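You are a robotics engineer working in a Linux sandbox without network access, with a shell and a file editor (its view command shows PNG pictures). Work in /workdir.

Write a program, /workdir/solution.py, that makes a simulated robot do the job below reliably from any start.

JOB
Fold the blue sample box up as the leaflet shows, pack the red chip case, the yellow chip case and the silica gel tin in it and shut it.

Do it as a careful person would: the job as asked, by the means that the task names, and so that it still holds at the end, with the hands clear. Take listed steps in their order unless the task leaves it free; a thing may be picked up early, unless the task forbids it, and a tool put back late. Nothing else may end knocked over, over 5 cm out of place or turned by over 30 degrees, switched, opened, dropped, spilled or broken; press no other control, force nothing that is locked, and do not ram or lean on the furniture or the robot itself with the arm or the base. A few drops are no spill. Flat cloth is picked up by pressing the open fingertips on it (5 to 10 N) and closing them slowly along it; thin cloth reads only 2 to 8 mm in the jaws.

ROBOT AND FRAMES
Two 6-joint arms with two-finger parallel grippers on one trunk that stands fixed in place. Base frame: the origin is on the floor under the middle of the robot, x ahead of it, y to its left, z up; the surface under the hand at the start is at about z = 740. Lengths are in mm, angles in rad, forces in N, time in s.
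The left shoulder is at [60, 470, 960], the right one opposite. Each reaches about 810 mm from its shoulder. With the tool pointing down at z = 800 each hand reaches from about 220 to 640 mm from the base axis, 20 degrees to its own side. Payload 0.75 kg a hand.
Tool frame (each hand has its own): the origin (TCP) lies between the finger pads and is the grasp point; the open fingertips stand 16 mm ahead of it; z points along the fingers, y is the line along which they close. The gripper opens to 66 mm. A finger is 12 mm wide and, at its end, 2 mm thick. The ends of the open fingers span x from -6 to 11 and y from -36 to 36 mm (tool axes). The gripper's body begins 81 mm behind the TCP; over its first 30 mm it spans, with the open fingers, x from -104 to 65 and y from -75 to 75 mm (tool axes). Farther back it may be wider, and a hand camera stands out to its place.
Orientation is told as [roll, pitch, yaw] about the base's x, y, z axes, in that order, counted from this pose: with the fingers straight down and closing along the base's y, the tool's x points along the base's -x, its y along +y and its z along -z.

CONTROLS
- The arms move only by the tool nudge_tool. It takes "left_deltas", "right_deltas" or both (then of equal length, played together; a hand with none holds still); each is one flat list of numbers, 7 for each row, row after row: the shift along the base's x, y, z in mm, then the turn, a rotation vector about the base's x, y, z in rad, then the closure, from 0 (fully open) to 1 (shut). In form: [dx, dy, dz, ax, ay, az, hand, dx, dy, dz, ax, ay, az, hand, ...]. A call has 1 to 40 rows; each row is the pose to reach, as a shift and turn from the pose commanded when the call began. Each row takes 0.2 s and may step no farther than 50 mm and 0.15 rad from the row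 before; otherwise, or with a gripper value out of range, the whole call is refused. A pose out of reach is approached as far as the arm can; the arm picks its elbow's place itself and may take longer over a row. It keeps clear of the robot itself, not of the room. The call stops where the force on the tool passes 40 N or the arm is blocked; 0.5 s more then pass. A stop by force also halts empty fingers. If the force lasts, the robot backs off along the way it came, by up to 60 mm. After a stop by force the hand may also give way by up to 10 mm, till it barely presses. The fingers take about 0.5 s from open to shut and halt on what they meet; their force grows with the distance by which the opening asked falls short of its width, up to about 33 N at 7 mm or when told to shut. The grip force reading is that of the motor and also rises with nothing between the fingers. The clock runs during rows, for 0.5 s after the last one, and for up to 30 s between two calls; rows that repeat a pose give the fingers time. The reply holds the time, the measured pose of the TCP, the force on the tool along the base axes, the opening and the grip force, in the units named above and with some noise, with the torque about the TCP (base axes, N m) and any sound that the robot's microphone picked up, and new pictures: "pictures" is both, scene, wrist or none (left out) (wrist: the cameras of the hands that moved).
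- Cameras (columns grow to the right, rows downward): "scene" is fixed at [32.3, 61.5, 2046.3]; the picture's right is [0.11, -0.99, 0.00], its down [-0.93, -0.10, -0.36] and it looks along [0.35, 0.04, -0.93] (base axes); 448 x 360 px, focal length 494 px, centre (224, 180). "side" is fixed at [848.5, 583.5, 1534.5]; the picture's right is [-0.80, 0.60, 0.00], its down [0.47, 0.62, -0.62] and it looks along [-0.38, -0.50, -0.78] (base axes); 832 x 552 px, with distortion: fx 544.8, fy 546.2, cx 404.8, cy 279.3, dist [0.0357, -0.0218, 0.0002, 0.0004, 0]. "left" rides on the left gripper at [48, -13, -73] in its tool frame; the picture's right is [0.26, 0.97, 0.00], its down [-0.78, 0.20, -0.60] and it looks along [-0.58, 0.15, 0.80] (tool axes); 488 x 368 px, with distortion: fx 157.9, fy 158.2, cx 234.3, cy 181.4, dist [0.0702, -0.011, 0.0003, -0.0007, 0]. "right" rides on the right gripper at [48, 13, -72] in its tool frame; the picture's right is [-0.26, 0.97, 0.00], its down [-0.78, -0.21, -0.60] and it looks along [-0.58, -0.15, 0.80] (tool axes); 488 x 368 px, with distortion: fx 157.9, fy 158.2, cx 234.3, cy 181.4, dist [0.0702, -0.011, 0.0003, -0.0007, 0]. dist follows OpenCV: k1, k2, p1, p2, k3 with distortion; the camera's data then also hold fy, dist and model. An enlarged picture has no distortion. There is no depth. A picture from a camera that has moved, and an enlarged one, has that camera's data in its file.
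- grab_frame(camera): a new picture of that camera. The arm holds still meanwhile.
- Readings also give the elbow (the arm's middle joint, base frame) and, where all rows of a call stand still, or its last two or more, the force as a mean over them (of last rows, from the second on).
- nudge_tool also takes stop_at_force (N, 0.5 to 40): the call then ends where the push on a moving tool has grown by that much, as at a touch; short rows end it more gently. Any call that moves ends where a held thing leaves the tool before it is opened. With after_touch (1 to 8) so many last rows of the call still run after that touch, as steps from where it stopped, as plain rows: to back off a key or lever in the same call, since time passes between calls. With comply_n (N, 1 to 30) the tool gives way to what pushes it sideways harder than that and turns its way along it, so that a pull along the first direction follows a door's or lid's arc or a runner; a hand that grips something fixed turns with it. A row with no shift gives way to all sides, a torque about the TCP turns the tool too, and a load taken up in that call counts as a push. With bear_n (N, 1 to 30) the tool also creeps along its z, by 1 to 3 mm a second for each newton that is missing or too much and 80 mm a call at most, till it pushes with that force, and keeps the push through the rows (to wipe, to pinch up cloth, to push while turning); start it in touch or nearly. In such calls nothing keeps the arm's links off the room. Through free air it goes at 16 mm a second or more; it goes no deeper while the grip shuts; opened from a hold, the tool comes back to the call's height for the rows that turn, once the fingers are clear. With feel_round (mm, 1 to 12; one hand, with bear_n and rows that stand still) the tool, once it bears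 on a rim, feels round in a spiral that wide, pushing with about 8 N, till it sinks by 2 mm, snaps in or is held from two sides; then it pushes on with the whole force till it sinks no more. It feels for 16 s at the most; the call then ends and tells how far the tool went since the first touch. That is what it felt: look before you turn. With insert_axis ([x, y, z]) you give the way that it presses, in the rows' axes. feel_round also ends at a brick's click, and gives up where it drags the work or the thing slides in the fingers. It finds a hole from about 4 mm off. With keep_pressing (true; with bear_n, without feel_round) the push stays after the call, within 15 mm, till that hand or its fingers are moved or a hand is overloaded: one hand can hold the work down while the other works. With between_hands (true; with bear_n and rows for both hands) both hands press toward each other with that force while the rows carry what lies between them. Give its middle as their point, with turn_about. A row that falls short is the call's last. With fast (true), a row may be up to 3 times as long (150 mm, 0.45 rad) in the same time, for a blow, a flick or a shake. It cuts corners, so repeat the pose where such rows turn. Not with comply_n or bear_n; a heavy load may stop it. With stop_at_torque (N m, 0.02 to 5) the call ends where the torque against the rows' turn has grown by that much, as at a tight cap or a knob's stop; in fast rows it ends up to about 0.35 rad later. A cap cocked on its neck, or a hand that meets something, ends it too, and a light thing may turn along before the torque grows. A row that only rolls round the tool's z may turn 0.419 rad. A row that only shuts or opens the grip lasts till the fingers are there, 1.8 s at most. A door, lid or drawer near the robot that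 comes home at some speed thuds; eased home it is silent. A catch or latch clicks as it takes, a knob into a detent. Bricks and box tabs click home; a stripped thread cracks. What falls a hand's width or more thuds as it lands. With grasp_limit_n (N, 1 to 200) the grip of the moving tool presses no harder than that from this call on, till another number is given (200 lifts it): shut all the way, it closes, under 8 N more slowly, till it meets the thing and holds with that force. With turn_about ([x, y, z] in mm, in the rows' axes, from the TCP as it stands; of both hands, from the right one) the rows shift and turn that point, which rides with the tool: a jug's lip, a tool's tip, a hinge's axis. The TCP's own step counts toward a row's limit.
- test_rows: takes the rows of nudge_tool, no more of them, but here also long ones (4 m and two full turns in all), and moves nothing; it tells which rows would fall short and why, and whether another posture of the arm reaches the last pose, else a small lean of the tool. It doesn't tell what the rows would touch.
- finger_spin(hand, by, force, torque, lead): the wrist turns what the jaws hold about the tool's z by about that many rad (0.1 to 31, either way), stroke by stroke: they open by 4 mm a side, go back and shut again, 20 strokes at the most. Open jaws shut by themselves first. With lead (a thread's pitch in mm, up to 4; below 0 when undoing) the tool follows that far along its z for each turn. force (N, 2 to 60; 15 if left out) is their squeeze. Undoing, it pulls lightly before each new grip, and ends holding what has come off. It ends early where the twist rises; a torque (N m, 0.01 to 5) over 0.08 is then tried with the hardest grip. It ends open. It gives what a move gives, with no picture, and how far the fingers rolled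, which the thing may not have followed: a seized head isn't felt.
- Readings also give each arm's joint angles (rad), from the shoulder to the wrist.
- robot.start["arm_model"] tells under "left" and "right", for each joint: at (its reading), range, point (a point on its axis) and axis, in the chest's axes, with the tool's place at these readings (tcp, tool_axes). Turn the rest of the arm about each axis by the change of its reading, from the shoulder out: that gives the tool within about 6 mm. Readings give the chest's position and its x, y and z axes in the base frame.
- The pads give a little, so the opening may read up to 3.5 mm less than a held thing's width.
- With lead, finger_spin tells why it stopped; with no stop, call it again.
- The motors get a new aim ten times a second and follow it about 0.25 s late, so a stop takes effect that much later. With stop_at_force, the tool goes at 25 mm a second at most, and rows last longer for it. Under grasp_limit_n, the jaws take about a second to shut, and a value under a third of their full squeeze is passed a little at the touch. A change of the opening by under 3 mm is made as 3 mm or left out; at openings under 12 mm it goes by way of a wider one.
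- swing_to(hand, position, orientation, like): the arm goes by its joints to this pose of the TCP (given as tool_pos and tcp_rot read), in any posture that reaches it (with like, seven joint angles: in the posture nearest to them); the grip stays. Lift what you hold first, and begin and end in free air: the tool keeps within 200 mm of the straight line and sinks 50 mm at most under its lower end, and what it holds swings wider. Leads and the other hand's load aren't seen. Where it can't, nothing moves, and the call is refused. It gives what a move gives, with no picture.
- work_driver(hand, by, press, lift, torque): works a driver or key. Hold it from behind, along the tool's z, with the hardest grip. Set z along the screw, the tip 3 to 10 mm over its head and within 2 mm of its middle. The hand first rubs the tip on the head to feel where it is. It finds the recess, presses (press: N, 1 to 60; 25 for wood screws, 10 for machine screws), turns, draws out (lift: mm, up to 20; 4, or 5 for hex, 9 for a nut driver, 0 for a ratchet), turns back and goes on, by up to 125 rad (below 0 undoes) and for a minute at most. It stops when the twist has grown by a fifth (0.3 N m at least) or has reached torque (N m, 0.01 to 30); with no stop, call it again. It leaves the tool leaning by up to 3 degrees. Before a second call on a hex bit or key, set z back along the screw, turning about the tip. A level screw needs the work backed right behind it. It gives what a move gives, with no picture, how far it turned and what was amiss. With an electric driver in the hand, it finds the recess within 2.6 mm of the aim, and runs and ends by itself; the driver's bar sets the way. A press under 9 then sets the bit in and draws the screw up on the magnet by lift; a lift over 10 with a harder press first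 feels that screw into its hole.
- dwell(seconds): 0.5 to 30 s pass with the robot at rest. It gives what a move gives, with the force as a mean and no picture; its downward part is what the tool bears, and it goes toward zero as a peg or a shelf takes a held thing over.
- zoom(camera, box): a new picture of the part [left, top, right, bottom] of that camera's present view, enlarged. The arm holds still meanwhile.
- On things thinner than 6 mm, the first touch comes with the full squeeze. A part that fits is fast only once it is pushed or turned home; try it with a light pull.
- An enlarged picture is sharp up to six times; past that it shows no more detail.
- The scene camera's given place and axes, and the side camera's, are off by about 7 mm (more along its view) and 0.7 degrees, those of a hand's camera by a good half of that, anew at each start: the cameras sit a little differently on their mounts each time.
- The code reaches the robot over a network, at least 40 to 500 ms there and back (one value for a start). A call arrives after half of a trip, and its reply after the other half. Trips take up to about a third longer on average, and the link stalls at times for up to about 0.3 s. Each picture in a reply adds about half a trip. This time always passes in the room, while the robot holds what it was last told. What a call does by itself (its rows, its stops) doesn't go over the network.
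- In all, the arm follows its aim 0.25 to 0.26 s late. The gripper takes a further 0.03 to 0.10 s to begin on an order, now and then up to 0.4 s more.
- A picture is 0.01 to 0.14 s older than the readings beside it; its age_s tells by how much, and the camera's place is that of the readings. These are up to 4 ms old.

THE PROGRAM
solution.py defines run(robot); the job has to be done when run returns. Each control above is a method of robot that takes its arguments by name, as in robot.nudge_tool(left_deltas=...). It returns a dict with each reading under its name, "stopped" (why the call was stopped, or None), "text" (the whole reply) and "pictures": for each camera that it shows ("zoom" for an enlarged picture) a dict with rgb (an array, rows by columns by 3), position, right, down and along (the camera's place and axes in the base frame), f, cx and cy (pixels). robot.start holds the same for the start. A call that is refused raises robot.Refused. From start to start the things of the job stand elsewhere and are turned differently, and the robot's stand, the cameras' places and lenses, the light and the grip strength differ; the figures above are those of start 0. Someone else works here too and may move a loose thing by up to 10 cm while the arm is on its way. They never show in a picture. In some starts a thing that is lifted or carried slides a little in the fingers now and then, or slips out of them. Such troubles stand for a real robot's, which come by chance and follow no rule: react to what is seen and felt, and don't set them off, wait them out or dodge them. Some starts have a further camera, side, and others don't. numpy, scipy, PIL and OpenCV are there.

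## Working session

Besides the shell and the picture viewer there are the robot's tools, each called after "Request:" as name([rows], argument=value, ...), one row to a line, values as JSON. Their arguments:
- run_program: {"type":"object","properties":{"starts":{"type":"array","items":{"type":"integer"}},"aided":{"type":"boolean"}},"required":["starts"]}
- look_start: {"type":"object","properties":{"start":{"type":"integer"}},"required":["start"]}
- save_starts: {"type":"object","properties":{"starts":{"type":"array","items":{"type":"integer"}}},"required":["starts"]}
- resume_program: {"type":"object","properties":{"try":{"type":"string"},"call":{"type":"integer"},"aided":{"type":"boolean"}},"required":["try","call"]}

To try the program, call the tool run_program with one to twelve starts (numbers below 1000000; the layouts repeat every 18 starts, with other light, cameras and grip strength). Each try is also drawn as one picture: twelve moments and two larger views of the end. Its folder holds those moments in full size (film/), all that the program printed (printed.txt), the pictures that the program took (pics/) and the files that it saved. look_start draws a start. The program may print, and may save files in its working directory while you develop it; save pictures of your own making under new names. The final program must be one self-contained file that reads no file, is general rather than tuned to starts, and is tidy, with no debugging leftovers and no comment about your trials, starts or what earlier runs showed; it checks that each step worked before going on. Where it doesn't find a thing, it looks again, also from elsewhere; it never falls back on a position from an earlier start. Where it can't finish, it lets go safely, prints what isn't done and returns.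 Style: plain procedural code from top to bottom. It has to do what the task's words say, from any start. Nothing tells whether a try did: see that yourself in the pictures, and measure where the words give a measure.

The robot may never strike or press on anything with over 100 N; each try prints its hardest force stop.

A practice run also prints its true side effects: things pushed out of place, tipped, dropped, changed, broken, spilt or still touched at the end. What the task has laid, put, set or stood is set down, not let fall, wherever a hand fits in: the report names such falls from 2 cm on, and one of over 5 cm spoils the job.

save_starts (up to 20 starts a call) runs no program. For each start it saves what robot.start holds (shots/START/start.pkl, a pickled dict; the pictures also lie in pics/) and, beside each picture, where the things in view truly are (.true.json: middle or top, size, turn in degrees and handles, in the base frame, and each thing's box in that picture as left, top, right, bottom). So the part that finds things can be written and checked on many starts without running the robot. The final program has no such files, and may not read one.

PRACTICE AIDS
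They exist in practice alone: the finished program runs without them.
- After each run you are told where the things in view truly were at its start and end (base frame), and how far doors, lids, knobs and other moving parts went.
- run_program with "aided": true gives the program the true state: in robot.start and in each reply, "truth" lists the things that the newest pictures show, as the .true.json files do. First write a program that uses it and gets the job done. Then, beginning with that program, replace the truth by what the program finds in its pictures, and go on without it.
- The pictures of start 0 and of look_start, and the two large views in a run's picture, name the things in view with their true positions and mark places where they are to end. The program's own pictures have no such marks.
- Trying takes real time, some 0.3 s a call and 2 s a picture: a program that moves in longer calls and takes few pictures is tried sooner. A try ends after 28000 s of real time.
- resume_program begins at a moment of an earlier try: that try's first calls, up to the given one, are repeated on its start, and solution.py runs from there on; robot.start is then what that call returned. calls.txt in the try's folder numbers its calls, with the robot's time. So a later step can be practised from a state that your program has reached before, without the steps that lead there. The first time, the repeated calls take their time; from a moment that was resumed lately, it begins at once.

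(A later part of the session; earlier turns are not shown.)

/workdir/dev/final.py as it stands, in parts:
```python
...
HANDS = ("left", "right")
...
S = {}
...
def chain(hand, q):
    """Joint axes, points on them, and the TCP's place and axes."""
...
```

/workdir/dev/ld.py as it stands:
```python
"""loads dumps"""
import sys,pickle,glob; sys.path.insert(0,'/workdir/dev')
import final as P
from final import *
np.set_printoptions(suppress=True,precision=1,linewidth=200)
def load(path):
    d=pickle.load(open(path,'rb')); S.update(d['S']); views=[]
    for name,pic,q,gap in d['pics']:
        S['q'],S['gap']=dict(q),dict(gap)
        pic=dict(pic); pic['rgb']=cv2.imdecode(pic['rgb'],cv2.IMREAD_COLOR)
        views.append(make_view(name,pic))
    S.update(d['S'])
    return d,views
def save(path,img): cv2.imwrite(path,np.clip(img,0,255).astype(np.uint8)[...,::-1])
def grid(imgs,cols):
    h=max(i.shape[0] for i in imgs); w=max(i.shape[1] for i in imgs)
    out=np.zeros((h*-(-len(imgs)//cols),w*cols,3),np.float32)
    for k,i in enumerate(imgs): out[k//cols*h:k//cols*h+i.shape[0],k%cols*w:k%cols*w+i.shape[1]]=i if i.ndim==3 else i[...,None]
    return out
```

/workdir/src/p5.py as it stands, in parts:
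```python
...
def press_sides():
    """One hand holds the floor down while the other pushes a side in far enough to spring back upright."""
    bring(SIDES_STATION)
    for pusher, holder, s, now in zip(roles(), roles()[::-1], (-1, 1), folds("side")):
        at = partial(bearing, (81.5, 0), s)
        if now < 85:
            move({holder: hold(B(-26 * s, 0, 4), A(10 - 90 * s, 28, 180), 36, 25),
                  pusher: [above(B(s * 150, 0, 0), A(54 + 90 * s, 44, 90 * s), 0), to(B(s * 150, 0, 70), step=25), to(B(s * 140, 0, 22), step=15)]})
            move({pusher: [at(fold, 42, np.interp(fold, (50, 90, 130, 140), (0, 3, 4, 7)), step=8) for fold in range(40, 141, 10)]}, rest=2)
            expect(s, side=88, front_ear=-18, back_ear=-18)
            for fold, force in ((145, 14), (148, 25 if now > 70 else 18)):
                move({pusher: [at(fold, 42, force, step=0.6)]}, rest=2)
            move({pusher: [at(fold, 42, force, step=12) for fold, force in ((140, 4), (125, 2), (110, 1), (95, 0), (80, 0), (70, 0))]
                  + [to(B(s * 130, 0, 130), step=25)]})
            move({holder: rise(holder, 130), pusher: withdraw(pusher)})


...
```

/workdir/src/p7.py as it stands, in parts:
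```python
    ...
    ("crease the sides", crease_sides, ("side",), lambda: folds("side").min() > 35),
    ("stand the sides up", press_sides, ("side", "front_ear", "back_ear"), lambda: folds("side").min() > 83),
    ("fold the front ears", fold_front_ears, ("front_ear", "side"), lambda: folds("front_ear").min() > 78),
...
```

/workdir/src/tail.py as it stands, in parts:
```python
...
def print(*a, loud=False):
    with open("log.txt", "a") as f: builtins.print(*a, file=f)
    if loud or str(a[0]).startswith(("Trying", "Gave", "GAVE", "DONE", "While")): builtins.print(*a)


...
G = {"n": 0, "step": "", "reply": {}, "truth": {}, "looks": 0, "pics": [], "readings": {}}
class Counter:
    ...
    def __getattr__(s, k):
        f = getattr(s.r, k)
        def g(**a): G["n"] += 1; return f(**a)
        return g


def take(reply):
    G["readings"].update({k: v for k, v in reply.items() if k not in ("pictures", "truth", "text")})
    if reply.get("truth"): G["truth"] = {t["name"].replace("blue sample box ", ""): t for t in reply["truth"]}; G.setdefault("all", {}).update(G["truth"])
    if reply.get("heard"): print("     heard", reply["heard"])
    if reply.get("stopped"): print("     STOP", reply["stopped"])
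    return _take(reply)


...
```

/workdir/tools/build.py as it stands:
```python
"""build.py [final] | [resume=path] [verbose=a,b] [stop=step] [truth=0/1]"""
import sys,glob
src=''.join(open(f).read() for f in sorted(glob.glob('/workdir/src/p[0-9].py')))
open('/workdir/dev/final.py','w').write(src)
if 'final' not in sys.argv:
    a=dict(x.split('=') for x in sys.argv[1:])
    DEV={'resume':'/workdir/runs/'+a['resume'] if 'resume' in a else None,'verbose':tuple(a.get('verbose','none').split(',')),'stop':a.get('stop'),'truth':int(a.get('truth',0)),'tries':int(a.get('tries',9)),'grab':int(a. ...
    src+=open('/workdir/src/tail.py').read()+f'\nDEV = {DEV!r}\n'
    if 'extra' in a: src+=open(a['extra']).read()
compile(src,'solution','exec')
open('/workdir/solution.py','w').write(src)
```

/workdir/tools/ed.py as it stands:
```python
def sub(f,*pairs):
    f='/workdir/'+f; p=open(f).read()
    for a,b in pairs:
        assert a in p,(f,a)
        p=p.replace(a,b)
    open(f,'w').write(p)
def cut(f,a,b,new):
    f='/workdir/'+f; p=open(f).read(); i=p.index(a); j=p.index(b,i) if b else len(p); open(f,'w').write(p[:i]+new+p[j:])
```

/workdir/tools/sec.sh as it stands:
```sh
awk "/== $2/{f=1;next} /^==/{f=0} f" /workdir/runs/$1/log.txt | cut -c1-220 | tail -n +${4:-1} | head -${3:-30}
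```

View /workdir/view/o.png

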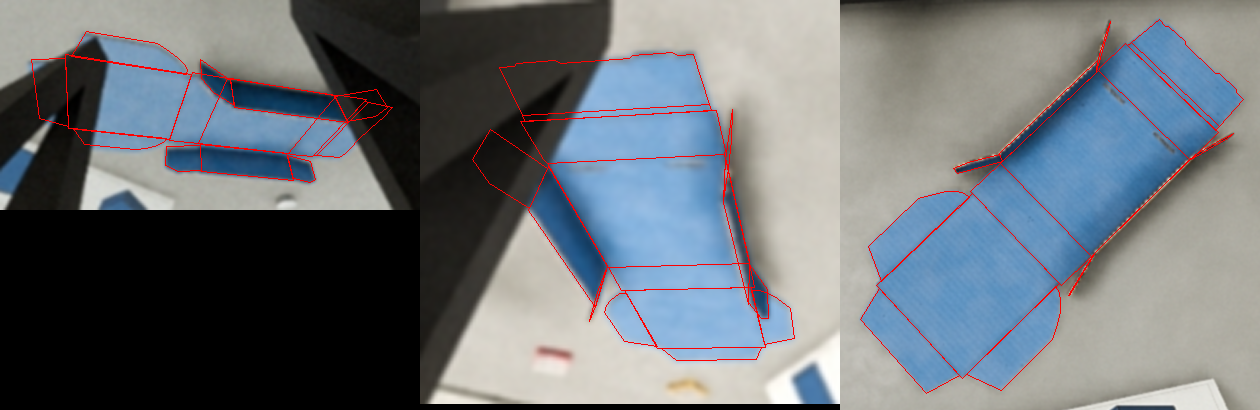

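```bash
cd /workdir && for s in 11 4 8 1; do tools/sec.sh 057_start$s press_sides 30 | grep -E 's[-+] 1[345]|look|fe.-[3-6]' | cut -c1-130; done; for s in 11 4 1; do grep -v '^  c' runs/057_start$s/log.txt | grep -E 'look' | sed -E 's/^( look[0-9]+).*\| err/\1/' | sed 's/  cpu.*//' | tr '\n' ';' | cut -c1-900; echo; done
```

```text
  c163 t417 | l [-56,-3,29] e[-4,-3,-2] F[-9,0,5] g0.0 | (395,12,-40) s- 140 fe--11 be--11
  c165 t421 | l [-52,-3,25] e[-3,-3,-3] F[-7,-2,10] g0.0 | (395,12,-40) s- 147 fe--28 be--28
  c167 t424 | l [-50,-3,22] e[-2,-3,-4] F[-6,-2,6] g0.0 | (395,11,-40) s- 152 fe--50 be--50
  c176 t452 | r [57,-2,29] e[5,-2,-2] F[5,-2,2] g0.0 | (395,12,-40) s+ 136 fe+-4 be+-4
  c178 t456 | r [53,-2,24] e[4,-2,-4] F[9,1,7] g0.0 | (395,12,-40) s+ 146 fe+-26 be+-26
  c180 t460 | r [52,-2,23] e[5,-2,-3] F[10,3,9] g0.0 | (395,12,-40) s+ 147 fe+-28 be+-28
 look13 t476 (395,12,-40) s- 88 fe--23 be--23 s+ 86 fe+-13 be+-13 | err -5.7,-4.2,-0.2 fe-:+11 fe+:+14 be+:+4  cpu4
  c66 t189 | r [-53,-2,30] e[-2,-2,-1] F[-4,0,4] g0.0 | (381,-8,-138) s- 139 fe--9 be--9
  c68 t192 | r [-50,-1,26] e[-1,-1,-1] F[-6,0,7] g0.0 | (381,-8,-138) s- 145 fe--23 be--23
  c70 t195 | r [-48,-1,24] e[-1,-1,-3] F[-3,-1,8] g0.0 | (381,-8,-138) s- 149 fe--39 be--39
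  c79 t222 | l [54,0,31] e[3,0,0] F[4,-4,5] g0.0 | (381,-8,-138) s+ 138 fe+-6 be+-6
  c81 t226 | l [49,-1,25] e[1,-1,-3] F[8,6,6] g0.0 | (381,-8,-138) s+ 147 fe+-30 be+-30
  c83 t228 | l [49,-1,25] e[1,-1,-2] F[9,1,10] g0.0 | (381,-8,-138) fe+-32 be+-32
 look3 t244 (381,-8,-138) s- 86 fe--17 be--17 s+ 86 fe+-15 be+-15 | err 5.6,0.5,-0.4 s+:+6  cpu4
  c84 t224 | r [-56,-2,29] e[-5,-2,-2] F[-10,2,5] g0.0 | (394,-2,-139) s- 143 fe--18 be--18
  c86 t228 | r [-52,-2,23] e[-3,-2,-5] F[-5,-1,7] g0.0 | (394,-2,-139) s- 153 fe--52 be--52
  c88 t232 | r [-52,-2,23] e[-4,-2,-3] F[-6,-2,8] g0.0 | (394,-2,-139) s- 154 fe--57 be--57
  c97 t260 | l [56,-1,30] e[5,-1,-1] F[5,0,4] g0.0 | (395,0,-139) s+ 138 fe+-7 be+-7
  c99 t264 | l [52,-1,25] e[4,-1,-3] F[8,3,7] g0.0 | (395,0,-139) s+ 147 fe+-28 be+-28
  c101 t268 | l [52,-1,25] e[5,-1,-2] F[8,0,10] g0.0 | (395,0,-139) s+ 148 fe+-31 be+-31
 look6 t285 (395,0,-139) s- 91 fe--29 be--29 s+ 87 fe+-15 be+-15 | err -4.6,-2.0,-0.5 fe-:+109  cpu7
  c100 t286 | l [-54,-2,28] e[-3,-2,-2] F[-7,0,4] g0.0 | (386,11,-41) s- 142 fe--15 be--15
  c102 t290 | l [-51,-2,26] e[-2,-2,-2] F[-11,-1,7] g0.0 | (387,11,-41) s- 147 fe--29 be--29
  c104 t294 | l [-49,-2,22] e[-1,-2,-4] F[-3,-2,9] g0.0 | (387,11,-41) s- 153 fe--52 be--52
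  c113 t324 | r [55,0,32] e[4,0,1] F[4,-4,4] g0.0 | (388,10,-41) s+ 139 fe+-8 be+-8
  c115 t329 | r [50,0,26] e[2,0,-2] F[8,4,7] g0.0 | (388,10,-41) s+ 148 fe+-35 be+-35
  c117 t333 | r [49,-1,24] e[2,-1,-2] F[8,3,7] g0.0 | (388,10,-41) s+ 152 fe+-48 be+-48
 look9 t351 (388,10,-41) s- 88 fe--25 be--25 s+ 90 fe+-24 be+-24 | err 0.3,-4.9,-0.0  cpu4
 look4 2.7,-6.6,-0.2; look8 2.7,-6.6,-0.2; look11 2.7,-6.6,-0.2; look12 -6.3,-3.3,-0.1; look13 -5.7,-4.2,-0.2 fe-:+11 fe+:+14 be+:+4; look14 -6.1,-4.0,-0.5 fe-:+11 fe+:+14 be+:+4; look15 -5.5,-4.3,-0.1 s-:+5 fe-:-7; look16 -6.1,-3.7,-0.0 fe-:-7 be+:-5; look17 -6.1,-3.4,0.0 top:+4 fe-:-7 s+:+4 be+:-4; look18 -6.1,-2.8,-0.5 top:+4 in:-7 fe-:-9 fe+:-8; look19 -5.4,-3.6,-0.5 top:-6 fe-:-9 fe+:-8; look20 -4.7,-3.2,0.0 fe-:-9 be-:-7 fe+:-8; look21 -5.0,-3.6,-0.4 fe-:-9 be-:-6 fe+:-8; look22 -6.1,-3.1,-0.6 fe-:-9 be-:-6 fe+:-8; look23 -5.7,-3.1,-0.5 fe-:-9 be-:-5 fe+:-8; look24 -6.3,-2.5,0.0 fe-:-10 be-:-4 fe+:-8; look27 -6.4,-2.5,0.0 fe-:-10 be-:-4 fe+:-8; look30 -6.5,-2.5,0.0 fe-:-10 fe+:-8; look32 -6.4,-2.5,0.0 fe-:-10 fe+:-8; look36 -6.4,-3.5,0.0 fe-:-10 fe+:-8; look37 -5.5,-2.7,-0.2 fe-:-10 fe+:-8; look38 -6.0,-2.2,0.1 lid:+5 flap:-32 fe-:-10 be-:-6 fe+:-8;

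 look2 5.6,1.6,-0.5; look3 5.6,0.5,-0.4 s+:+6; look4 6.0,0.9,-0.3 s+:+4; look5 6.0,0.6,-0.5; look6 6.0,0.6,0.3 be-:+4; look7 5.8,0.4,0.3 be-:+4; look8 7.5,0.4,-0.6 top:-4 in:-85; look9 7.1,-0.1,-0.9; look10 7.9,0.5,-0.5 s+:+4; look11 7.3,-0.2,-0.6; look12 5.4,1.4,-0.3; look13 5.1,0.9,-0.5; look14 5.9,0.7,-0.5; look17 5.9,0.6,-0.4; look20 5.9,0.6,-0.4; look23 5.9,0.6,-0.4; look24 6.0,-0.3,-0.3; look25 7.5,-6.0,-0.5 back:+7 lid:-7 flap:-15 be+:-4;

 look4 0.1,-5.5,-0.2; look7 0.1,-5.5,-0.2; look8 0.2,-4.6,0.2; look9 0.3,-4.9,-0.0; look10 0.7,-5.5,-0.3; look11 0.5,-5.1,-0.0; look12 0.5,-4.9,0.3; look13 0.7,-5.2,-0.4; look14 0.6,-4.8,0.1 top:-5; look15 1.2,-5.0,-0.2 be-:-4; look16 0.6,-4.3,0.4; look17 0.5,-4.5,0.5; look18 0.1,-4.3,-0.3; look19 -0.2,-3.7,-0.5; look22 -0.3,-3.5,-0.6; look25 -0.4,-3.5,-0.6; look28 -0.4,-3.4,-0.6; look29 -1.1,-4.5,-0.4; look30 1.2,2.1,-0.2 back:+6 lid:-7 flap:-20;
```

```bash
cd /workdir && tools/sec.sh 057_start8 crease_flap 12 | cut -c1-170;  tools/sec.sh 057_start8 crease_wings 22 | tail -n +6 | cut -c1-170; tools/sec.sh 057_start4 crease_wings 22 | tail -n +6 | cut -c1-170
```

```text
  c264 t696 | l [90,9,107] e[9,-1,19] F[3,3,0] g41.0 | (422,4,-176) 
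  c266 t700 | l [89,6,40] e[8,-4,15] F[-4,-4,-2] g2.0 | (432,6,-179) 
  c268 t708 | r [-7,346,170] e[3,6,26] F[1,0,-1] g65.9 | (432,5,-179) 
  c270 t712 | r [-6,297,140] e[4,9,24] F[-2,0,0] g1.9 | (432,5,-179) tilt1 back+32
  c272 t717 | r [-9,282,114] e[1,4,25] F[0,-2,-1] g2.1 | (424,-7,-177) tilt2 back+19 flap+103
  c274 t722 | r [-7,285,211] e[3,6,23] F[2,-2,0] g35.6 | (431,2,-179) tilt2 back+28 flap+53
  c276 t726 | l [90,7,108] e[9,-3,15] F[1,0,-1] g36.0 | (434,4,-179) back+26 lid-2
 look15 t728 (434,4,-179) fr+90 top+81 in+98 back+26 lid-2 flap+53 s- 91 fe- 90 be- 87 s+ 89 fe+ 90 be+ 87 | err -3.8,-1.8,-0.7 fe-:-5  cpu2
  c290 t754 | r [-84,51,122] e[58,-158,44] F[3,2,-2] g66.0 | l [10,221,174] e[-131,13,94] F[-1,1,-2] g66.0 | (301,-1,-90) 
  c293 t762 | r [-90,150,97] e[7,-65,31] F[-1,-4,1] g0.0 | l [71,206,87] e[-26,-9,21] F[-1,3,-2] g0.0 | (301,-1,-90) 
Trying to crease the wings: the card is not between the pads. Looking again.
  c295 t764 | l [45,202,112] e[-26,-5,25] F[1,-1,-2] g0.0 | (301,-1,-90) 
  c297 t767 | r [-87,91,118] e[4,-59,22] F[4,6,0] g0.0 | (301,-1,-90) 
  c299 t770 | l [49,206,174] e[-28,-1,30] F[-3,5,1] g0.0 | (301,-1,-90) 
  c301 t774 | r [-92,48,191] e[11,-58,33] F[1,0,0] g0.0 | (301,-1,-90) 
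 look17 t781 (301,-1,-90) fr+90 top+81 in+98 back+26 lid-2 flap+53 s- 91 fe- 90 be- 87 s+ 89 fe+ 90 be+ 86 | err -4.1,-0.3,-0.8 fe-:-5 fe+:-4  cpu2
  c305 t790 | r [-147,211,80] e[-4,1,3] F[0,1,-1] g50.7 | l [144,207,75] e[2,-3,-2] F[0,-2,0] g50.9 | (301,-1,-90) 
  c307 t794 | r [-103,217,68] e[-6,2,4] F[-1,0,-1] g2.1 | l [97,212,64] e[0,-3,-1] F[-1,-1,0] g2.2 | (301,0,-91) w- 14 w+ 13
  c310 t804 | r [-97,215,77] e[-6,4,4] F[2,4,-2] g2.0 | l [68,204,79] e[-5,-6,1] F[-3,1,1] g2.1 | (300,-6,-90) tilt2 back+23 w- 49 w+ 99
  c312 t809 | r [-127,191,126] e[-6,2,2] F[-1,-1,-1] g36.0 | l [121,187,123] e[-1,-2,-1] F[-1,3,0] g35.9 | (301,-2,-91) w+ 51
 look18 t814 (301,-2,-91) fr+90 top+81 in+98 back+24 flap+53 s- 91 fe- 90 be- 87 w- 49 s+ 89 fe+ 90 be+ 86 w+ 51 | err -3.1,-0.5,-0.0 fe-:-5 fe+:-4  cpu2
  c256 t640 | r [-141,203,88] e[0,-1,1] F[-1,-1,0] g50.0 | l [142,203,88] e[0,-1,2] F[0,0,1] g50.0 | (290,-3,-90) 
  c258 t645 | r [-97,210,72] e[0,-1,-2] F[0,0,0] g2.1 | l [96,211,73] e[-1,0,0] F[0,1,-2] g1.8 | (287,-5,-90) w- 17 w+ 16
  c261 t654 | r [-92,209,82] e[-1,2,1] F[0,1,-2] g1.8 | l [71,202,88] e[-2,-2,2] F[-3,1,1] g1.8 | (288,-12,-89) w- 50 w+ 99
  c263 t659 | r [-121,182,129] e[0,1,-1] F[2,3,-1] g35.7 | l [120,181,130] e[-1,0,0] F[0,0,-1] g36.4 | (286,-3,-90) back+27 w+ 51
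 look13 t663 (286,-3,-90) fr+90 top+80 in+99 back+27 flap+53 s- 91 fe- 90 be- 87 w- 50 s+ 91 fe+ 90 be+ 86 w+ 51 | err 5.1,0.9,-0.5  cpu2
```

```bash
cd /workdir && ls runs/057_start8 | grep -v pkl; sed -n '256,292p' runs/057_start8/calls.txt | cut -c1-150; tools/sec.sh 057_start8 crease_back 12 | cut -c1-170;  tools/sec.sh 057_start8 crease_wings 5 | cut -c1-170
```

```text
calls.txt
film
film.png
log.txt
pics
printed.txt
solution.py
256 680.2 s grab_frame
257 682.4 s nudge_tool
258 682.5 s grab_frame
259 688.0 s nudge_tool
260 688.2 s grab_frame
261 690.0 s nudge_tool
262 690.4 s zoom
263 696.0 s nudge_tool
264 696.2 s grab_frame
265 700.4 s nudge_tool
266 700.6 s grab_frame
267 707.6 s nudge_tool
268 707.8 s grab_frame
269 712.0 s nudge_tool
270 712.2 s grab_frame
271 717.0 s nudge_tool
272 717.1 s grab_frame
273 722.1 s nudge_tool
274 722.3 s grab_frame
275 726.5 s nudge_tool
276 726.6 s grab_frame
277 728.3 s nudge_tool
278 728.7 s zoom
279 735.9 s nudge_tool
280 736.1 s grab_frame
281 740.2 s nudge_tool
282 740.4 s grab_frame
283 745.6 s nudge_tool
284 745.8 s grab_frame
285 749.6 s nudge_tool
286 749.8 s grab_frame
287 751.3 s nudge_tool
288 751.7 s zoom
289 754.0 s nudge_tool
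290 754.2 s grab_frame
291 755.8 s nudge_tool
292 761.9 s nudge_tool
  c246 t659 | r [-78,41,93] e[0,-1,5] F[-2,4,1] g39.2 | (422,1,-177) 
  c248 t663 | r [-80,43,26] e[1,1,2] F[-1,3,-1] g2.0 | (425,2,-177) 
  c250 t668 | r [-81,54,45] e[1,1,1] F[-2,2,0] g2.0 | l [-13,-111,9] e[-3,-1,-1] F[0,0,0] g0.0 | (425,-4,-177) tilt20 back+14
  c252 t671 | l [-12,-66,35] e[-2,-2,-2] F[0,-1,0] g0.0 | (425,-4,-177) tilt20 
  c254 t676 | r [-80,111,47] e[2,0,2] F[1,0,8] g1.9 | l [-13,87,151] e[-3,0,-2] F[1,0,-1] g0.0 | (430,-87,-177) tilt91 back+90 be- 90
  c256 t680 | r [-80,75,53] e[1,-1,3] F[1,-1,2] g2.0 | l [-9,-73,124] e[1,-3,-3] F[2,1,-1] g0.0 | (426,-29,-177) tilt51 back+51 be- 88
  c258 t682 | l [60,-173,129] e[0,-3,-1] F[-1,-1,0] g0.0 | (426,-29,-177) tilt51 
  c260 t688 | r [-81,42,93] e[0,0,-1] F[-1,0,-1] g35.9 | (422,4,-176) back+31
 look14 t690 (422,4,-176) fr+90 top+81 in+98 back+31 s- 92 fe- 90 be- 88 s+ 89 fe+ 90 be+ 87 | err -3.6,-1.7,-0.7 fe-:-5  cpu1
  c280 t736 | r [-75,42,98] e[3,2,11] F[-1,0,-1] g41.6 | (434,4,-179) 
  c282 t740 | r [-77,44,33] e[4,4,9] F[3,-4,2] g2.0 | (440,4,-180) 
  c284 t746 | r [-92,86,38] e[3,3,9] F[1,-2,0] g2.0 | (300,0,-90) tilt3 
  c286 t750 | r [-84,43,101] e[-2,3,9] F[-3,-2,-1] g36.0 | (301,-1,-90) 
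 look16 t751 (301,-1,-90) fr+90 top+81 in+98 back+26 lid-2 flap+53 s- 91 fe- 90 be- 87 s+ 89 fe+ 90 be+ 86 | err -4.0,-0.5,-0.7 fe-:-5  cpu1
```

```bash
cd /workdir && PYTHONPATH=tools python3 - <<'E'
from ed import *
sub('src/tail.py',('''    if reply.get("stopped"): print("     STOP", reply["stopped"])
''','''    if reply.get("stopped"): print("     STOP", reply["stopped"])
    with open("texts.txt", "a") as f: builtins.print("#", G["n"], str(reply.get("text"))[:1500], file=f)
'''),
('''        def g(**a): G["n"] += 1; return f(**a)''','''        def g(**a):
            G["n"] += 1
            with open("texts.txt", "a") as o: builtins.print("CALL", G["n"], k, {n: (len(v) // 7, np.round(v[-7:], 2).tolist()) if "deltas" in n else v for n, v in a.items()}, file=o)
            return f(**a)'''))
sub('src/p5.py',("for fold, force in ((145, 14), (148, 25 if now > 70 else 18)):","for fold, force in ((145, 14), (147, 26 if now > 70 else 16)):"))
sub('src/p7.py',('press_sides, ("side", "front_ear", "back_ear")','press_sides, ("side",)'))
E
python3 tools/build.py verbose=all tries=3 resume=057_start8/cp_crease_back.pkl stop=crease_wings
```

```text
(no output)
```

Request:
resume_program(try="057_start8", call=244, aided=true)

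```text
start 8: the program ran to its end; ended at 728 s after 34 calls; force stops 0; side effects: none; picture: runs/058_start8/film.png
truly, at the start (base frame, mm): blue sample box middle [388.0, 50.0, 741.0], turned -169.0 degrees; red chip case middle [358.0, -366.0, 749.0], turned -45.0 degrees; blue sample box inside top [388.0, 48.0, 743.0], turned -169.0 degrees; yellow chip case middle [642.0, -388.0, 749.0], turned -27.0 degrees; silica gel tin middle [479.0, 288.0, 748.0], turned 52.0 degrees; blue sample box right side middle [283.0, 30.0, 741.0], turned to -0.0 degrees (shut 90.0, open 0.0); blue sample box right front ear middle [262.0, 140.0, 741.0], turned to -0.0 degrees (shut 90.0, open 0.0); blue sample box right lid wing middle [335.0, -187.0, 741.0], turned to 0.0 degrees (shut 90.0, open 0.0); blue sample box front wall middle [367.0, 160.0, 741.0], turned to -0.0 degrees (shut 90.0, open 0.0); blue sample box wall top middle [362.0, 189.0, 741.0], turned to -0.0 degrees (shut 90.0, open 0.0); blue sample box right back ear middle [304.0, -80.0, 741.0], turned to 0.0 degrees (shut 90.0, open 0.0); blue sample box inner wall middle [356.0, 217.0, 741.0], turned to -0.0 degrees (shut 90.0, open 0.0); blue sample box lid middle [429.0, -165.0, 741.0], turned to 0.0 degrees (shut 90.0, open 0.0); blue sample box back wall middle [409.0, -60.0, 741.0], turned to -0.0 degrees (shut 90.0, open 0.0); blue sample box lid flap middle [448.0, -266.0, 741.0], turned to 0.0 degrees (shut 90.0, open 0.0); blue sample box left side middle [493.0, 70.0, 741.0], turned to -0.0 degrees (shut 90.0, open 0.0)
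truly, at the end (base frame, mm): blue sample box middle [426.0, 1.0, 741.0], turned -177.0 degrees; red chip case middle [422.0, -408.0, 749.0], turned -80.0 degrees; blue sample box inside top [426.0, 0.0, 743.0], turned -177.0 degrees; yellow chip case middle [642.0, -388.0, 749.0], turned -27.0 degrees; silica gel tin middle [479.0, 288.0, 748.0], turned 52.0 degrees; blue sample box lid flap middle [440.0, -272.0, 870.0], turned to 53.5 degrees (shut 90.0, open 0.0); blue sample box right lid wing middle [340.0, -207.0, 810.0], turned to 0.6 degrees (shut 90.0, open 0.0); blue sample box lid middle [436.0, -200.0, 808.0], turned to -0.6 degrees (shut 90.0, open 0.0); blue sample box left lid wing middle [533.0, -198.0, 810.0], turned to 0.1 degrees (shut 90.0, open 0.0); blue sample box right back ear middle [378.0, -85.0, 766.0], turned to 87.5 degrees (shut 90.0, open 0.0); blue sample box wall top middle [422.0, 85.0, 793.0], turned to 81.0 degrees (shut 90.0, open 0.0); blue sample box right front ear middle [371.0, 82.0, 766.0], turned to 89.6 degrees (shut 90.0, open 0.0); blue sample box back wall middle [432.0, -107.0, 755.0], turned to 30.6 degrees (shut 90.0, open 0.0); blue sample box front wall middle [422.0, 88.0, 767.0], turned to 89.5 degrees (shut 90.0, open 0.0); blue sample box inner wall middle [422.0, 81.0, 768.0], turned to 98.1 degrees (shut 90.0, open 0.0); blue sample box left front ear middle [474.0, 87.0, 767.0], turned to 89.6 degrees (shut 90.0, open 0.0)
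truly, parts that move: blue sample box right side turns from 90 (shut) to 0 (open) degrees: -0 at the start, -7.9 to 154.3 on the way, 91.5 at the end; blue sample box right front ear turns from 90 (shut) to 0 (open) degrees: -0 at the start, -56.9 to 157.7 on the way, 89.6 at the end; blue sample box right lid wing turns from 90 (shut) to 0 (open) degrees: 0 at the start, 0 to 0.6 on the way, 0.6 at the end; blue sample box front wall turns from 90 (shut) to 0 (open) degrees: -0 at the start, -0 to 90.8 on the way, 89.5 at the end; blue sample box wall top turns from 90 (shut) to 0 (open) degrees: -0 at the start, -0 to 98.5 on the way, 81 at the end; blue sample box right back ear turns from 90 (shut) to 0 (open) degrees: 0 at the start, -56.8 to 159.1 on the way, 87.5 at the end; blue sample box inner wall turns from 90 (shut) to 0 (open) degrees: -0 at the start, -0 to 109.5 on the way, 98.1 at the end; blue sample box lid turns from 90 (shut) to 0 (open) degrees: 0 at the start, -1.3 to 3.8 on the way, -0.6 at the end
```

```bash
cd /workdir; cut -c1-170 runs/058_start8/log.txt | tail -n 14; grep -A14 'CALL 261' runs/058_start8/texts.txt | cut -c1-420; tail -n 20 runs/058_start8/calls.txt | tr '\n' ';'
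```

```text
  c256 t678 | r [-78,74,56] e[3,-1,5] F[-1,0,2] g2.0 | l [-9,-73,124] e[1,-3,-3] F[1,0,-2] g0.0 | (428,-28,-178) tilt51 back+51 be- 88
  c258 t680 | l [60,-172,130] e[0,-2,0] F[1,0,-1] g0.0 | (428,-28,-178) tilt50 
  c260 t686 | r [-81,41,99] e[0,-1,6] F[-4,7,-1] g35.9 | (423,3,-177) back+30
 look14 t691 (423,3,-177) fr+90 top+81 in+98 back+30 s- 92 fe- 90 be- 88 s+ 89 fe+ 90 be+ 87 | err -4.0,-1.8,-0.0 fe-:-5  cpu1
== crease_flap call 262
  c264 t696 | l [78,13,93] e[-2,3,6] F[-6,-5,-1] g39.0 | (423,3,-177) 
  c266 t701 | l [81,10,25] e[0,0,0] F[5,4,0] g2.0 | (425,1,-177) 
  c268 t706 | r [-10,338,146] e[0,-1,0] F[2,1,1] g66.0 | (425,1,-177) 
  c270 t710 | r [-11,288,115] e[-1,0,-1] F[0,0,-2] g1.9 | (425,1,-177) 
  c272 t715 | r [-9,279,91] e[1,2,2] F[-2,2,1] g2.0 | (427,4,-177) back+20 flap+103
  c274 t720 | r [-11,277,188] e[-1,-1,-2] F[1,0,-1] g35.5 | (426,2,-177) tilt1 back+31 flap+54
  c276 t724 | l [82,11,93] e[1,1,0] F[5,6,-1] g35.5 | (426,1,-177) 
 look15 t728 (426,1,-177) fr+90 top+81 in+98 back+31 flap+54 s- 92 fe- 90 be- 88 s+ 90 fe+ 90 be+ 87 | err -3.6,-1.0,-0.5 fe-:-5  cpu2
== crease_wings call 278
CALL 261 nudge_tool {'pictures': 'wrist', 'left_deltas': (21, [-188.32, 161.82, 90.42, 0.61, -0.6, -1.05, 0.0]), 'right_deltas': (21, [-52.04, -309.49, 115.45, 0.56, -0.07, -0.4, 0.0])}
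# 261 time: 690.8
left_tool_pos: [290.1, 351.3, 977.1]
left_tcp_rot: [-0.002, -0.152, -1.201]
left_ft_force: [2.4, 0.4, 0.1]
left_ft_torque: [-0.04, 0.02, 0.02]
left_finger_gap: 65.9
left_grip_force: 0.1
left_joint angles: [0.391, -0.36, 0.0, 2.225, 0.12, 1.175, -0.852]
left_elbow: [13.9, 488.9, 1262.2]
right_tool_pos: [297.9, -349.5, 974.2]
right_tcp_rot: [0.063, -0.12, 1.197]
right_ft_force: [1.1, 0.4, 0.8]
right_ft_torque: [-0.09, 0.06, 0.04]
right_finger_gap: 66.0
259 685.6 s nudge_tool;260 685.8 s grab_frame;261 690.8 s nudge_tool;262 691.2 s zoom;263 696.4 s nudge_tool;264 696.6 s grab_frame;265 700.6 s nudge_tool;266 700.8 s grab_frame;267 706.0 s nudge_tool;268 706.1 s grab_frame;269 709.9 s nudge_tool;270 710.1 s grab_frame;271 714.9 s nudge_tool;272 715.1 s grab_frame;273 720.1 s nudge_tool;274 720.3 s grab_frame;275 723.5 s nudge_tool;276 723.7 s grab_frame;277 727.9 s nudge_tool;278 728.3 s zoom;
```

```bash
cd /workdir && cat > dev/t_q.py <<'E'
import sys; sys.path.insert(0,'/workdir/dev')
from ld import *
for n in sys.argv[2:]:
    f=glob.glob(f'/workdir/runs/{sys.argv[1]}/look_{n}_*.pkl')[0]
    d,V=load(f)
    for k in (0,-1):
        print(n,V[k]['name'],*[f"| {h[0]} read {chain(h,V[k]['q'][h])[2]} " for h in HANDS])
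    print('   aim',*[S['aim'][h][0] for h in HANDS],'goal',*[S['goal'][h][0] for h in HANDS])
E
python3 dev/t_q.py 057_start8 13 14 15 16 17; awk '$4=="nudge_tool"{d=$2-p} {p=$2} $4=="nudge_tool"{last=d} $4=="zoom"&&prev=="nudge_tool"{printf "%s:%.1f ",$1-1,last} {prev=$4}' runs/057_start8/calls.txt; echo; for s in 11 4 1; do awk '$4=="nudge_tool"{last=$2-p} {p=$2} $4=="zoom"&&prev=="nudge_tool"{printf "%.1f ",last} {prev=$4}' runs/057_start$s/calls.txt; echo; done
```

```text
13 right | l read [290.  351.1 978.6]  | r read [ 298.  -348.6  976. ] 
13 scene | l read [290.  351.1 978.6]  | r read [ 298.  -348.6  976. ] 
   aim [294.1 349.5 983.8] [ 298.8 -348.6  979.8] goal [290. 350. 965.] [ 290. -350.  965.]
14 right | l read [475.5 191.9 910.3]  | r read [348.6 -42.2 894.5] 
14 scene | l read [475.5 191.9 910.3]  | r read [348.6 -42.2 894.5] 
   aim [473.6 187.  912.4] [346.5 -36.4 890. ] goal [290. 350. 965.] [ 290. -350.  965.]
15 right | l read [521.4  12.1 913.2]  | r read [ 434.8 -295.2  977.5] 
15 scene | l read [521.4  12.1 913.2]  | r read [ 434.8 -295.2  977.5] 
   aim [519.1   8.7 915.1] [ 435.8 -291.8  983.7] goal [290. 350. 965.] [ 290. -350.  965.]
16 right | l read [521.3  11.7 913.3]  | r read [349.8 -91.5 868. ] 
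16 scene | l read [521.3  11.7 913.3]  | r read [349.8 -91.5 868. ] 
   aim [519.    8.3 915.1] [349.  -85.7 868.6] goal [290. 350. 965.] [ 290. -350.  965.]
17 right | l read [ 287.6  318.6 1016.8]  | r read [ 232.5 -339.6 1002.4] 
17 scene | l read [ 287.6  318.6 1016.8]  | r read [ 232.5 -339.6 1002.4] 
   aim [ 290.3  317.5 1021.9] [ 232.6 -334.1 1002.7] goal [290. 350. 965.] [ 290. -350.  965.]
48:4.3 78:6.3 106:5.8 117:3.6 131:6.9 146:7.1 172:6.6 193:7.7 218:7.5 242:7.0 261:1.8 277:1.7 287:1.5 302:6.5 313:4.2 333:6.4 349:4.6 366:4.3 382:4.9 392:6.5 417:7.7 443:7.6 454:7.3 479:7.7 
3.9 4.4 7.6 6.2 5.7 3.5 6.8 6.6 7.8 7.4 6.9 4.5 4.3 5.4 4.2 6.2 4.3 3.9 3.5 4.8 6.3 7.6 
6.5 5.7 3.4 6.7 6.5 7.7 6.9 3.5 4.7 4.3 5.5 4.0 6.1 4.2 4.1 4.9 6.3 7.7 
4.4 4.5 6.8 6.3 3.9 7.3 7.0 8.3 7.5 5.2 4.5 5.9 4.3 6.5 4.6 4.6 5.4 6.8 8.0 
```

```bash
cd /workdir && cat > solution.py <<'E'
def run(robot):
    print({k: v for k, v in robot.start.items() if k in ("stopped", "time")}, sorted(robot.start))
    print("\n".join(l[:400] for l in str(robot.start["text"]).split("\n") if "ft_" not in l and "grip" not in l))
E
```

```text
(no output)
```

Request:
resume_program(try="057_start8", call=261)

```text
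start 8: the program ran to its end; ended at 690 s after 0 calls; force stops 0; side effects: none; picture: runs/059_start8/film.png
truly, at the start (base frame, mm): blue sample box middle [388.0, 50.0, 741.0], turned -169.0 degrees; red chip case middle [358.0, -366.0, 749.0], turned -45.0 degrees; blue sample box inside top [388.0, 48.0, 743.0], turned -169.0 degrees; yellow chip case middle [642.0, -388.0, 749.0], turned -27.0 degrees; silica gel tin middle [479.0, 288.0, 748.0], turned 52.0 degrees; blue sample box right side middle [283.0, 30.0, 741.0], turned to -0.0 degrees (shut 90.0, open 0.0); blue sample box right front ear middle [262.0, 140.0, 741.0], turned to -0.0 degrees (shut 90.0, open 0.0); blue sample box right lid wing middle [335.0, -187.0, 741.0], turned to 0.0 degrees (shut 90.0, open 0.0); blue sample box front wall middle [367.0, 160.0, 741.0], turned to -0.0 degrees (shut 90.0, open 0.0); blue sample box wall top middle [362.0, 189.0, 741.0], turned to -0.0 degrees (shut 90.0, open 0.0); blue sample box right back ear middle [304.0, -80.0, 741.0], turned to 0.0 degrees (shut 90.0, open 0.0); blue sample box inner wall middle [356.0, 217.0, 741.0], turned to -0.0 degrees (shut 90.0, open 0.0); blue sample box lid middle [429.0, -165.0, 741.0], turned to 0.0 degrees (shut 90.0, open 0.0); blue sample box back wall middle [409.0, -60.0, 741.0], turned to -0.0 degrees (shut 90.0, open 0.0); blue sample box lid flap middle [448.0, -266.0, 741.0], turned to 0.0 degrees (shut 90.0, open 0.0); blue sample box left side middle [493.0, 70.0, 741.0], turned to -0.0 degrees (shut 90.0, open 0.0)
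truly, at the end (base frame, mm): blue sample box middle [422.0, 4.0, 741.0], turned -176.0 degrees; red chip case middle [422.0, -408.0, 749.0], turned -80.0 degrees; blue sample box inside top [422.0, 2.0, 743.0], turned -176.0 degrees; yellow chip case middle [642.0, -388.0, 749.0], turned -27.0 degrees; silica gel tin middle [479.0, 288.0, 748.0], turned 52.0 degrees; blue sample box right side middle [342.0, -1.0, 767.0], turned to 91.5 degrees (shut 90.0, open 0.0); blue sample box right back ear middle [375.0, -84.0, 766.0], turned to 87.6 degrees (shut 90.0, open 0.0); blue sample box wall top middle [417.0, 87.0, 793.0], turned to 80.9 degrees (shut 90.0, open 0.0); blue sample box back wall middle [429.0, -105.0, 755.0], turned to 30.6 degrees (shut 90.0, open 0.0); blue sample box left front ear middle [469.0, 90.0, 767.0], turned to 89.6 degrees (shut 90.0, open 0.0); blue sample box front wall middle [417.0, 90.0, 767.0], turned to 89.5 degrees (shut 90.0, open 0.0); blue sample box inner wall middle [417.0, 83.0, 768.0], turned to 98.1 degrees (shut 90.0, open 0.0); blue sample box right lid wing middle [338.0, -206.0, 810.0], turned to 0.6 degrees (shut 90.0, open 0.0); blue sample box left back ear middle [481.0, -78.0, 767.0], turned to 86.6 degrees (shut 90.0, open 0.0); blue sample box lid middle [435.0, -197.0, 808.0], turned to -1.0 degrees (shut 90.0, open 0.0); blue sample box left side middle [504.0, 9.0, 767.0], turned to 89.4 degrees (shut 90.0, open 0.0)
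truly, parts that move: blue sample box right side turns from 90 (shut) to 0 (open) degrees: -0 at the start, -0 to 91.5 on the way, 91.5 at the end; blue sample box right front ear turns from 90 (shut) to 0 (open) degrees: -0 at the start, -0 to -0 on the way, -0 at the end; blue sample box right lid wing turns from 90 (shut) to 0 (open) degrees: 0 at the start, 0 to 0.6 on the way, 0.6 at the end; blue sample box front wall turns from 90 (shut) to 0 (open) degrees: -0 at the start, -0 to 89.5 on the way, 89.5 at the end; blue sample box wall top turns from 90 (shut) to 0 (open) degrees: -0 at the start, -0 to 80.9 on the way, 80.9 at the end; blue sample box right back ear turns from 90 (shut) to 0 (open) degrees: 0 at the start, 0 to 90.1 on the way, 87.6 at the end; blue sample box inner wall turns from 90 (shut) to 0 (open) degrees: -0 at the start, -0 to 98.2 on the way, 98.1 at the end; blue sample box lid turns from 90 (shut) to 0 (open) degrees: 0 at the start, -1 to 6.5 on the way, -1 at the end
{'stopped': None, 'time': 690.0} ['arm_model', 'chest axes', 'chest position', "left joints allow a turn about the tool's z of", 'left_elbow', 'left_finger_gap', 'left_ft_force', 'left_ft_torque', 'left_grip_force', 'left_joint angles', 'left_tcp_rot', 'left_tool_pos', 'pictures', 'right hand out of reach, approached as far as the arm can', "right joints allow a turn about the tool's z of", 'right_elbow', 'right_finger_gap', 'right_ft_force', 'right_ft_torque', 'right_grip_force', 'right_joint angles', 'right_tcp_rot', 'right_tool_pos', 'stopped', 'text', 'time']
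time: 690.0
right_tool_pos: [348.6, -42.0, 894.6]
right_tcp_rot: [0.049, 0.455, 1.616]
right_finger_gap: 35.9
right_joint angles: [1.052, 1.133, 0.0, 0.304, -0.229, 2.112, -0.63]
right_elbow: [206.8, -212.1, 1033.0]
right hand out of reach, approached as far as the arm can: row 4 (row 4: the arm is stretched; short by 10.0 mm and 0.0 rad)
left joints allow a turn about the tool's z of: [2.793, -3.142]
right joints allow a turn about the tool's z of: [3.665, -2.269]
chest position: [-0.2, 0.0, 960.0]
chest axes: [[1.0, 0.0, 0.0], [0.0, 1.0, 0.0], [0.0, 0.0, 1.0]]
```

```bash
cd /workdir; python3 tools/build.py final; cat tools/dry2.py; cat dev/check.py | head -60
```

```text
"""dry run of the steps: dry2.py start [step,step]"""
import sys,json,glob,time; sys.path.insert(0,'/workdir/dev')
import final as P
from final import *
from scipy.optimize import nnls
np.set_printoptions(suppress=True,precision=0,linewidth=200)
PLATE=block((-300,180),(-650,650),(760,835))
def dist(Pp,Q):
    lo=np.maximum(Pp.min(0)-Q.max(0),Q.min(0)-Pp.max(0)).max()
    if lo>40: return lo
    Dd=(Pp[:,None]-Q[None]).reshape(-1,3)
    w=nnls(np.vstack([Dd.T,1e4*np.ones(len(Dd))]),np.r_[0,0,0,1e4],maxiter=2000)[0]
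    return np.linalg.norm(w@Dd)
NAMES=['f1','f2','rail','cam','d405','wrist','fore','upper']
info={'xmax':0,'rows':0,'low':[]}
def fplay(paths,rest=1,**k):
    worst={}; line=[f.lineno for f in __import__('traceback').extract_stack() if f.filename.endswith('final.py')][:-1]
    for i in range(max(len(p) for p in paths.values())):
        qs=dict(S['q']); gaps=dict(S['gap'])
        for h,p in paths.items(): q,g,_=p[min(i,len(p)-1)]; qs[h]=q; gaps[h]=OPEN*(1-g)
        H={h:arm_hulls(h,qs[h],gaps[h]) for h in HANDS}; out={}
        for h in paths:
            out[h[0]+'-table']=min((c[:,2].min()-TABLE+6,n) for c,n in zip(H[h][2:],NAMES[2:]))
            out[h[0]+'-stand']=min((dist(c,PLATE),n) for c,n in zip(H[h][:7],NAMES))
            V=np.vstack(H[h][:7]); V=V[V[:,2]<TABLE+200]
            if len(V): out[h[0]+'-leaflet']=((660+0.25*(V[:,2]-TABLE)-V[:,0])[np.abs(V[:,1])<330].min(initial=99),'')
            info['low']+=[v for v in V if v[2]<TABLE+25]
        out['hands']=min((dist(a,b),n+'/'+m) for a,n in zip(H['left'],NAMES) for b,m in zip(H['right'],NAMES))
        for n,v in out.items():
            if n not in worst or v[0]<worst[n][0]: worst[n]=(*v,i)
    for h,p in paths.items():
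        Q=np.degrees([c[0] for c in p])
        if np.abs(Q[:,4]).min()<11 or Q[:,4].min()<0: print('   SINGULAR',line,h,Q[:,4].min().round())
        if (Q>np.degrees(Q_HIGH)-4).any() or (Q<np.degrees(Q_LOW)+4).any() or Q[:,2].min()<28: print('   LIMIT',line,h,Q.min(0).round(),Q.max(0).round())
        S['q'][h],S['grip'][h],S['push'][h]=p[-1]; S['gap'][h]=max(OPEN*(1-p[-1][1]),1.9); S['goal'][h]=tip_now(h)
        if k.get('grasp_limit_n')==14 and abs(S['gap'][h]-40)<1: S['gap'][h]=52
        if p[-1][1]==1-40/66 and len(paths)==1: S['gap'][h]=52
    if k.get('grasp_limit_n')==200 and k.get('pictures') is None and rest==4: S['gap'][h]=8
    if k.get('grasp_limit_n')==12: info['held']=True
    for h in paths:
        if S['grip'][h]<1: info['held']=False
        if info.get('held'): S['gap'][h]=info['size']
    bad={n:(round(v[0]),*v[1:]) for n,v in worst.items() if v[0]<12}
    if bad: print('   CLOSE',line,bad)
    info['rows']+=max(len(p) for p in paths.values())+5
    if 'grasp_limit_n' in k and k['grasp_limit_n']==8: S['clicks']=2
    return {'pictures':{}}
P.play=fplay; P.anchor=lambda h:None
def flook(*l): P.move({h:withdraw(h) for h in HANDS}); lay()
P.look=flook
def fsurvey(): flook()
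P.survey=fsurvey
P.notice=lambda *a:True; P.views_of=lambda r:[]
_plan=P.plan_transfer
def fplan(name,goals):
    r=_plan(name,goals); info['k']=info.get('k',0)+1; info['size']=THINGS[name]
    near=np.vstack([rim_points(S['box']),S['tall']])
    d=lambda p,R,g:f"{p[:2].round()} h{np.degrees(np.arctan2(-R[1,0],-R[0,0])):.0f} t{np.degrees(np.arcsin(R[2,0])):.0f} e{ease(r[0],p,R,near,g):.0f}"
    if info['k']%2: print(r[0],d(*r[1],66),'->',d(*r[2],THINGS[name]+10))
    return r
P.plan_transfer=fplan
if __name__=='__main__':
  for n in sys.argv[1].split(','):
    T={t['name']:t for t in json.load(open(f'/workdir/shots/{n}/pics/000_scene.true.json'))['things']}
    b=T['blue sample box']; box=np.zeros(17); box[:3]=b['centre'][0],b['centre'][1],rad(b['yaw'])
    S.update(q={},gap={h:66 for h in HANDS},goal={},aim={},clicks=0,mirror=1 if np.cos(box[2])>0 else -1,box=box,grip={h:0. for h in HANDS},push={h:np.zeros(3) for h in HANDS},errors={'scene':np.zeros(6),'left':np.zeros(23),'right':np.zeros(23)})
    for h in HANDS: S['q'][h]=posture(h,*aside(h))
    lay(); print('start',n,b['centre'],b['yaw'])
    for f in glob.glob(f'/workdir/shots/{n}/pics/*.true.json'): T.update({t['name']:t for t in json.load(open(f))['things']})
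    S['things']={k:np.array([*T[k]['centre'][:2],rad(T[k]['yaw'])]) for k in THINGS}
    bare=(GRID[...,0]<690)&(np.abs(GRID[...,1])<590)&(GRID[...,0]>220)&((n!='11')|((GRID[...,0]-190)*300+(GRID[...,1]+30)*260>8000))
    S['bare']=CELL*cv2.distanceTransform(np.pad(bare.astype(np.uint8),1),cv2.DIST_L2,5)[1:-1,1:-1]; S['tall']=block((710,725),np.arange(-230,200,15),TABLE+np.array([50,85,120,155]))
    for title,step,loose,done in STEPS:
        if len(sys.argv)>2 and not any(w in title for w in sys.argv[2].split(',')):
            if done() or 'aside' in title or 'pack' in title: continue
            import io,contextlib
            with contextlib.redirect_stdout(io.StringIO()): step(); flook()
            continue
        if done(): continue
        print(title,info['rows'],end=' ' if hasattr(step,'func') else '\n')
        try: step()
        except Trouble as e: print('   TROUBLE',e,[f.lineno for f in __import__('traceback').extract_tb(e.__traceback__)])
        flook()
  np.save('/tmp/low.npy',np.array(info['low']))
from dbg import *
import motion
from scipy.optimize import nnls
STAND=block((-300,180),(-650,650),(760,835))
def dist(P,Q):
    lo=np.maximum(P.min(0)-Q.max(0),Q.min(0)-P.max(0)).max()
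    if lo>60: return lo
    D=(P[:,None]-Q[None]).reshape(-1,3)
    w=nnls(np.vstack([D.T,1e4*np.ones(len(D))]),np.r_[0,0,0,1e4],maxiter=1000)[0]
    return np.linalg.norm(w@D)
NAMES=['f1','f2','rail','cam','d405','wrist','fore','upper']
def clearances(qs,gaps):
    H={h:arm_hulls(h,qs[h],gaps[h]) for h in HANDS}; out={}
    for h in HANDS:
        out[h[0]+'-table']=min((k[:,2].min()-TABLE,n) for k,n in zip(H[h][2:],NAMES[2:]))
        out[h[0]+'-stand']=min((dist(k,STAND),n) for k,n in zip(H[h][:7],NAMES))
    out['hands']=min((dist(a,b),n+'/'+m) for a,n in zip(H['left'],NAMES) for b,m in zip(H['right'],NAMES))
    return out
def check_paths(paths,limit=12):
    worst={}
    for k in range(max(len(p) for p in paths.values())):
        qs=dict(S['q']); gaps=dict(S['gap'])
        for h,p in paths.items():
            q,g,_=p[min(k,len(p)-1)]; qs[h]=q; gaps[h]=OPEN*(1-g)
        for n,v in clearances(qs,gaps).items():
            if n not in worst or v[0]<worst[n][0]: worst[n]=(*v,k)
    for h,p in paths.items():
        Q=np.degrees([k[0] for k in p])
        if np.abs(Q[:,4]).min()<13: print('   SINGULAR',h,np.abs(Q[:,4]).min().round(),'q4 jump',np.abs(np.diff(Q[:,3],prepend=np.degrees(S['q'][h][3]))).max().round())
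        if (Q>np.degrees(Q_HIGH)-4).any() or (Q<np.degrees(Q_LOW)+4).any() or Q[:,2].min()<28: print('   LIMIT',h,Q.min(0).round(),Q.max(0).round())
    bad={n:(round(v[0]),*v[1:]) for n,v in worst.items() if v[0]<(limit if 'table' not in n else 5)}
    if bad: print('   CLOSE',bad)
    return min(v[0] for n,v in worst.items())
_play=motion.play
def play(paths,*a,**k):
    if check_paths(paths)<=0: raise Trouble('would collide')
    return _play(paths,*a,**k)
motion.play=play
class Fake:
    """dry run: the arm goes exactly where it is told"""
    n=0
def dry():
    def fplay(paths,*a,**k):
        check_paths(paths)
        for h,p in paths.items():
            S['q'][h],S['grip'][h],S['push'][h]=p[-1]; S['gap'][h]=OPEN*(1-p[-1][1]); S['goal'][h]=tip_now(h)
            S['rows']=S.get('rows',0)
        S['rows']+=max(len(p) for p in paths.values())+5
        return {'pictures':{}}
    motion.play=fplay
```

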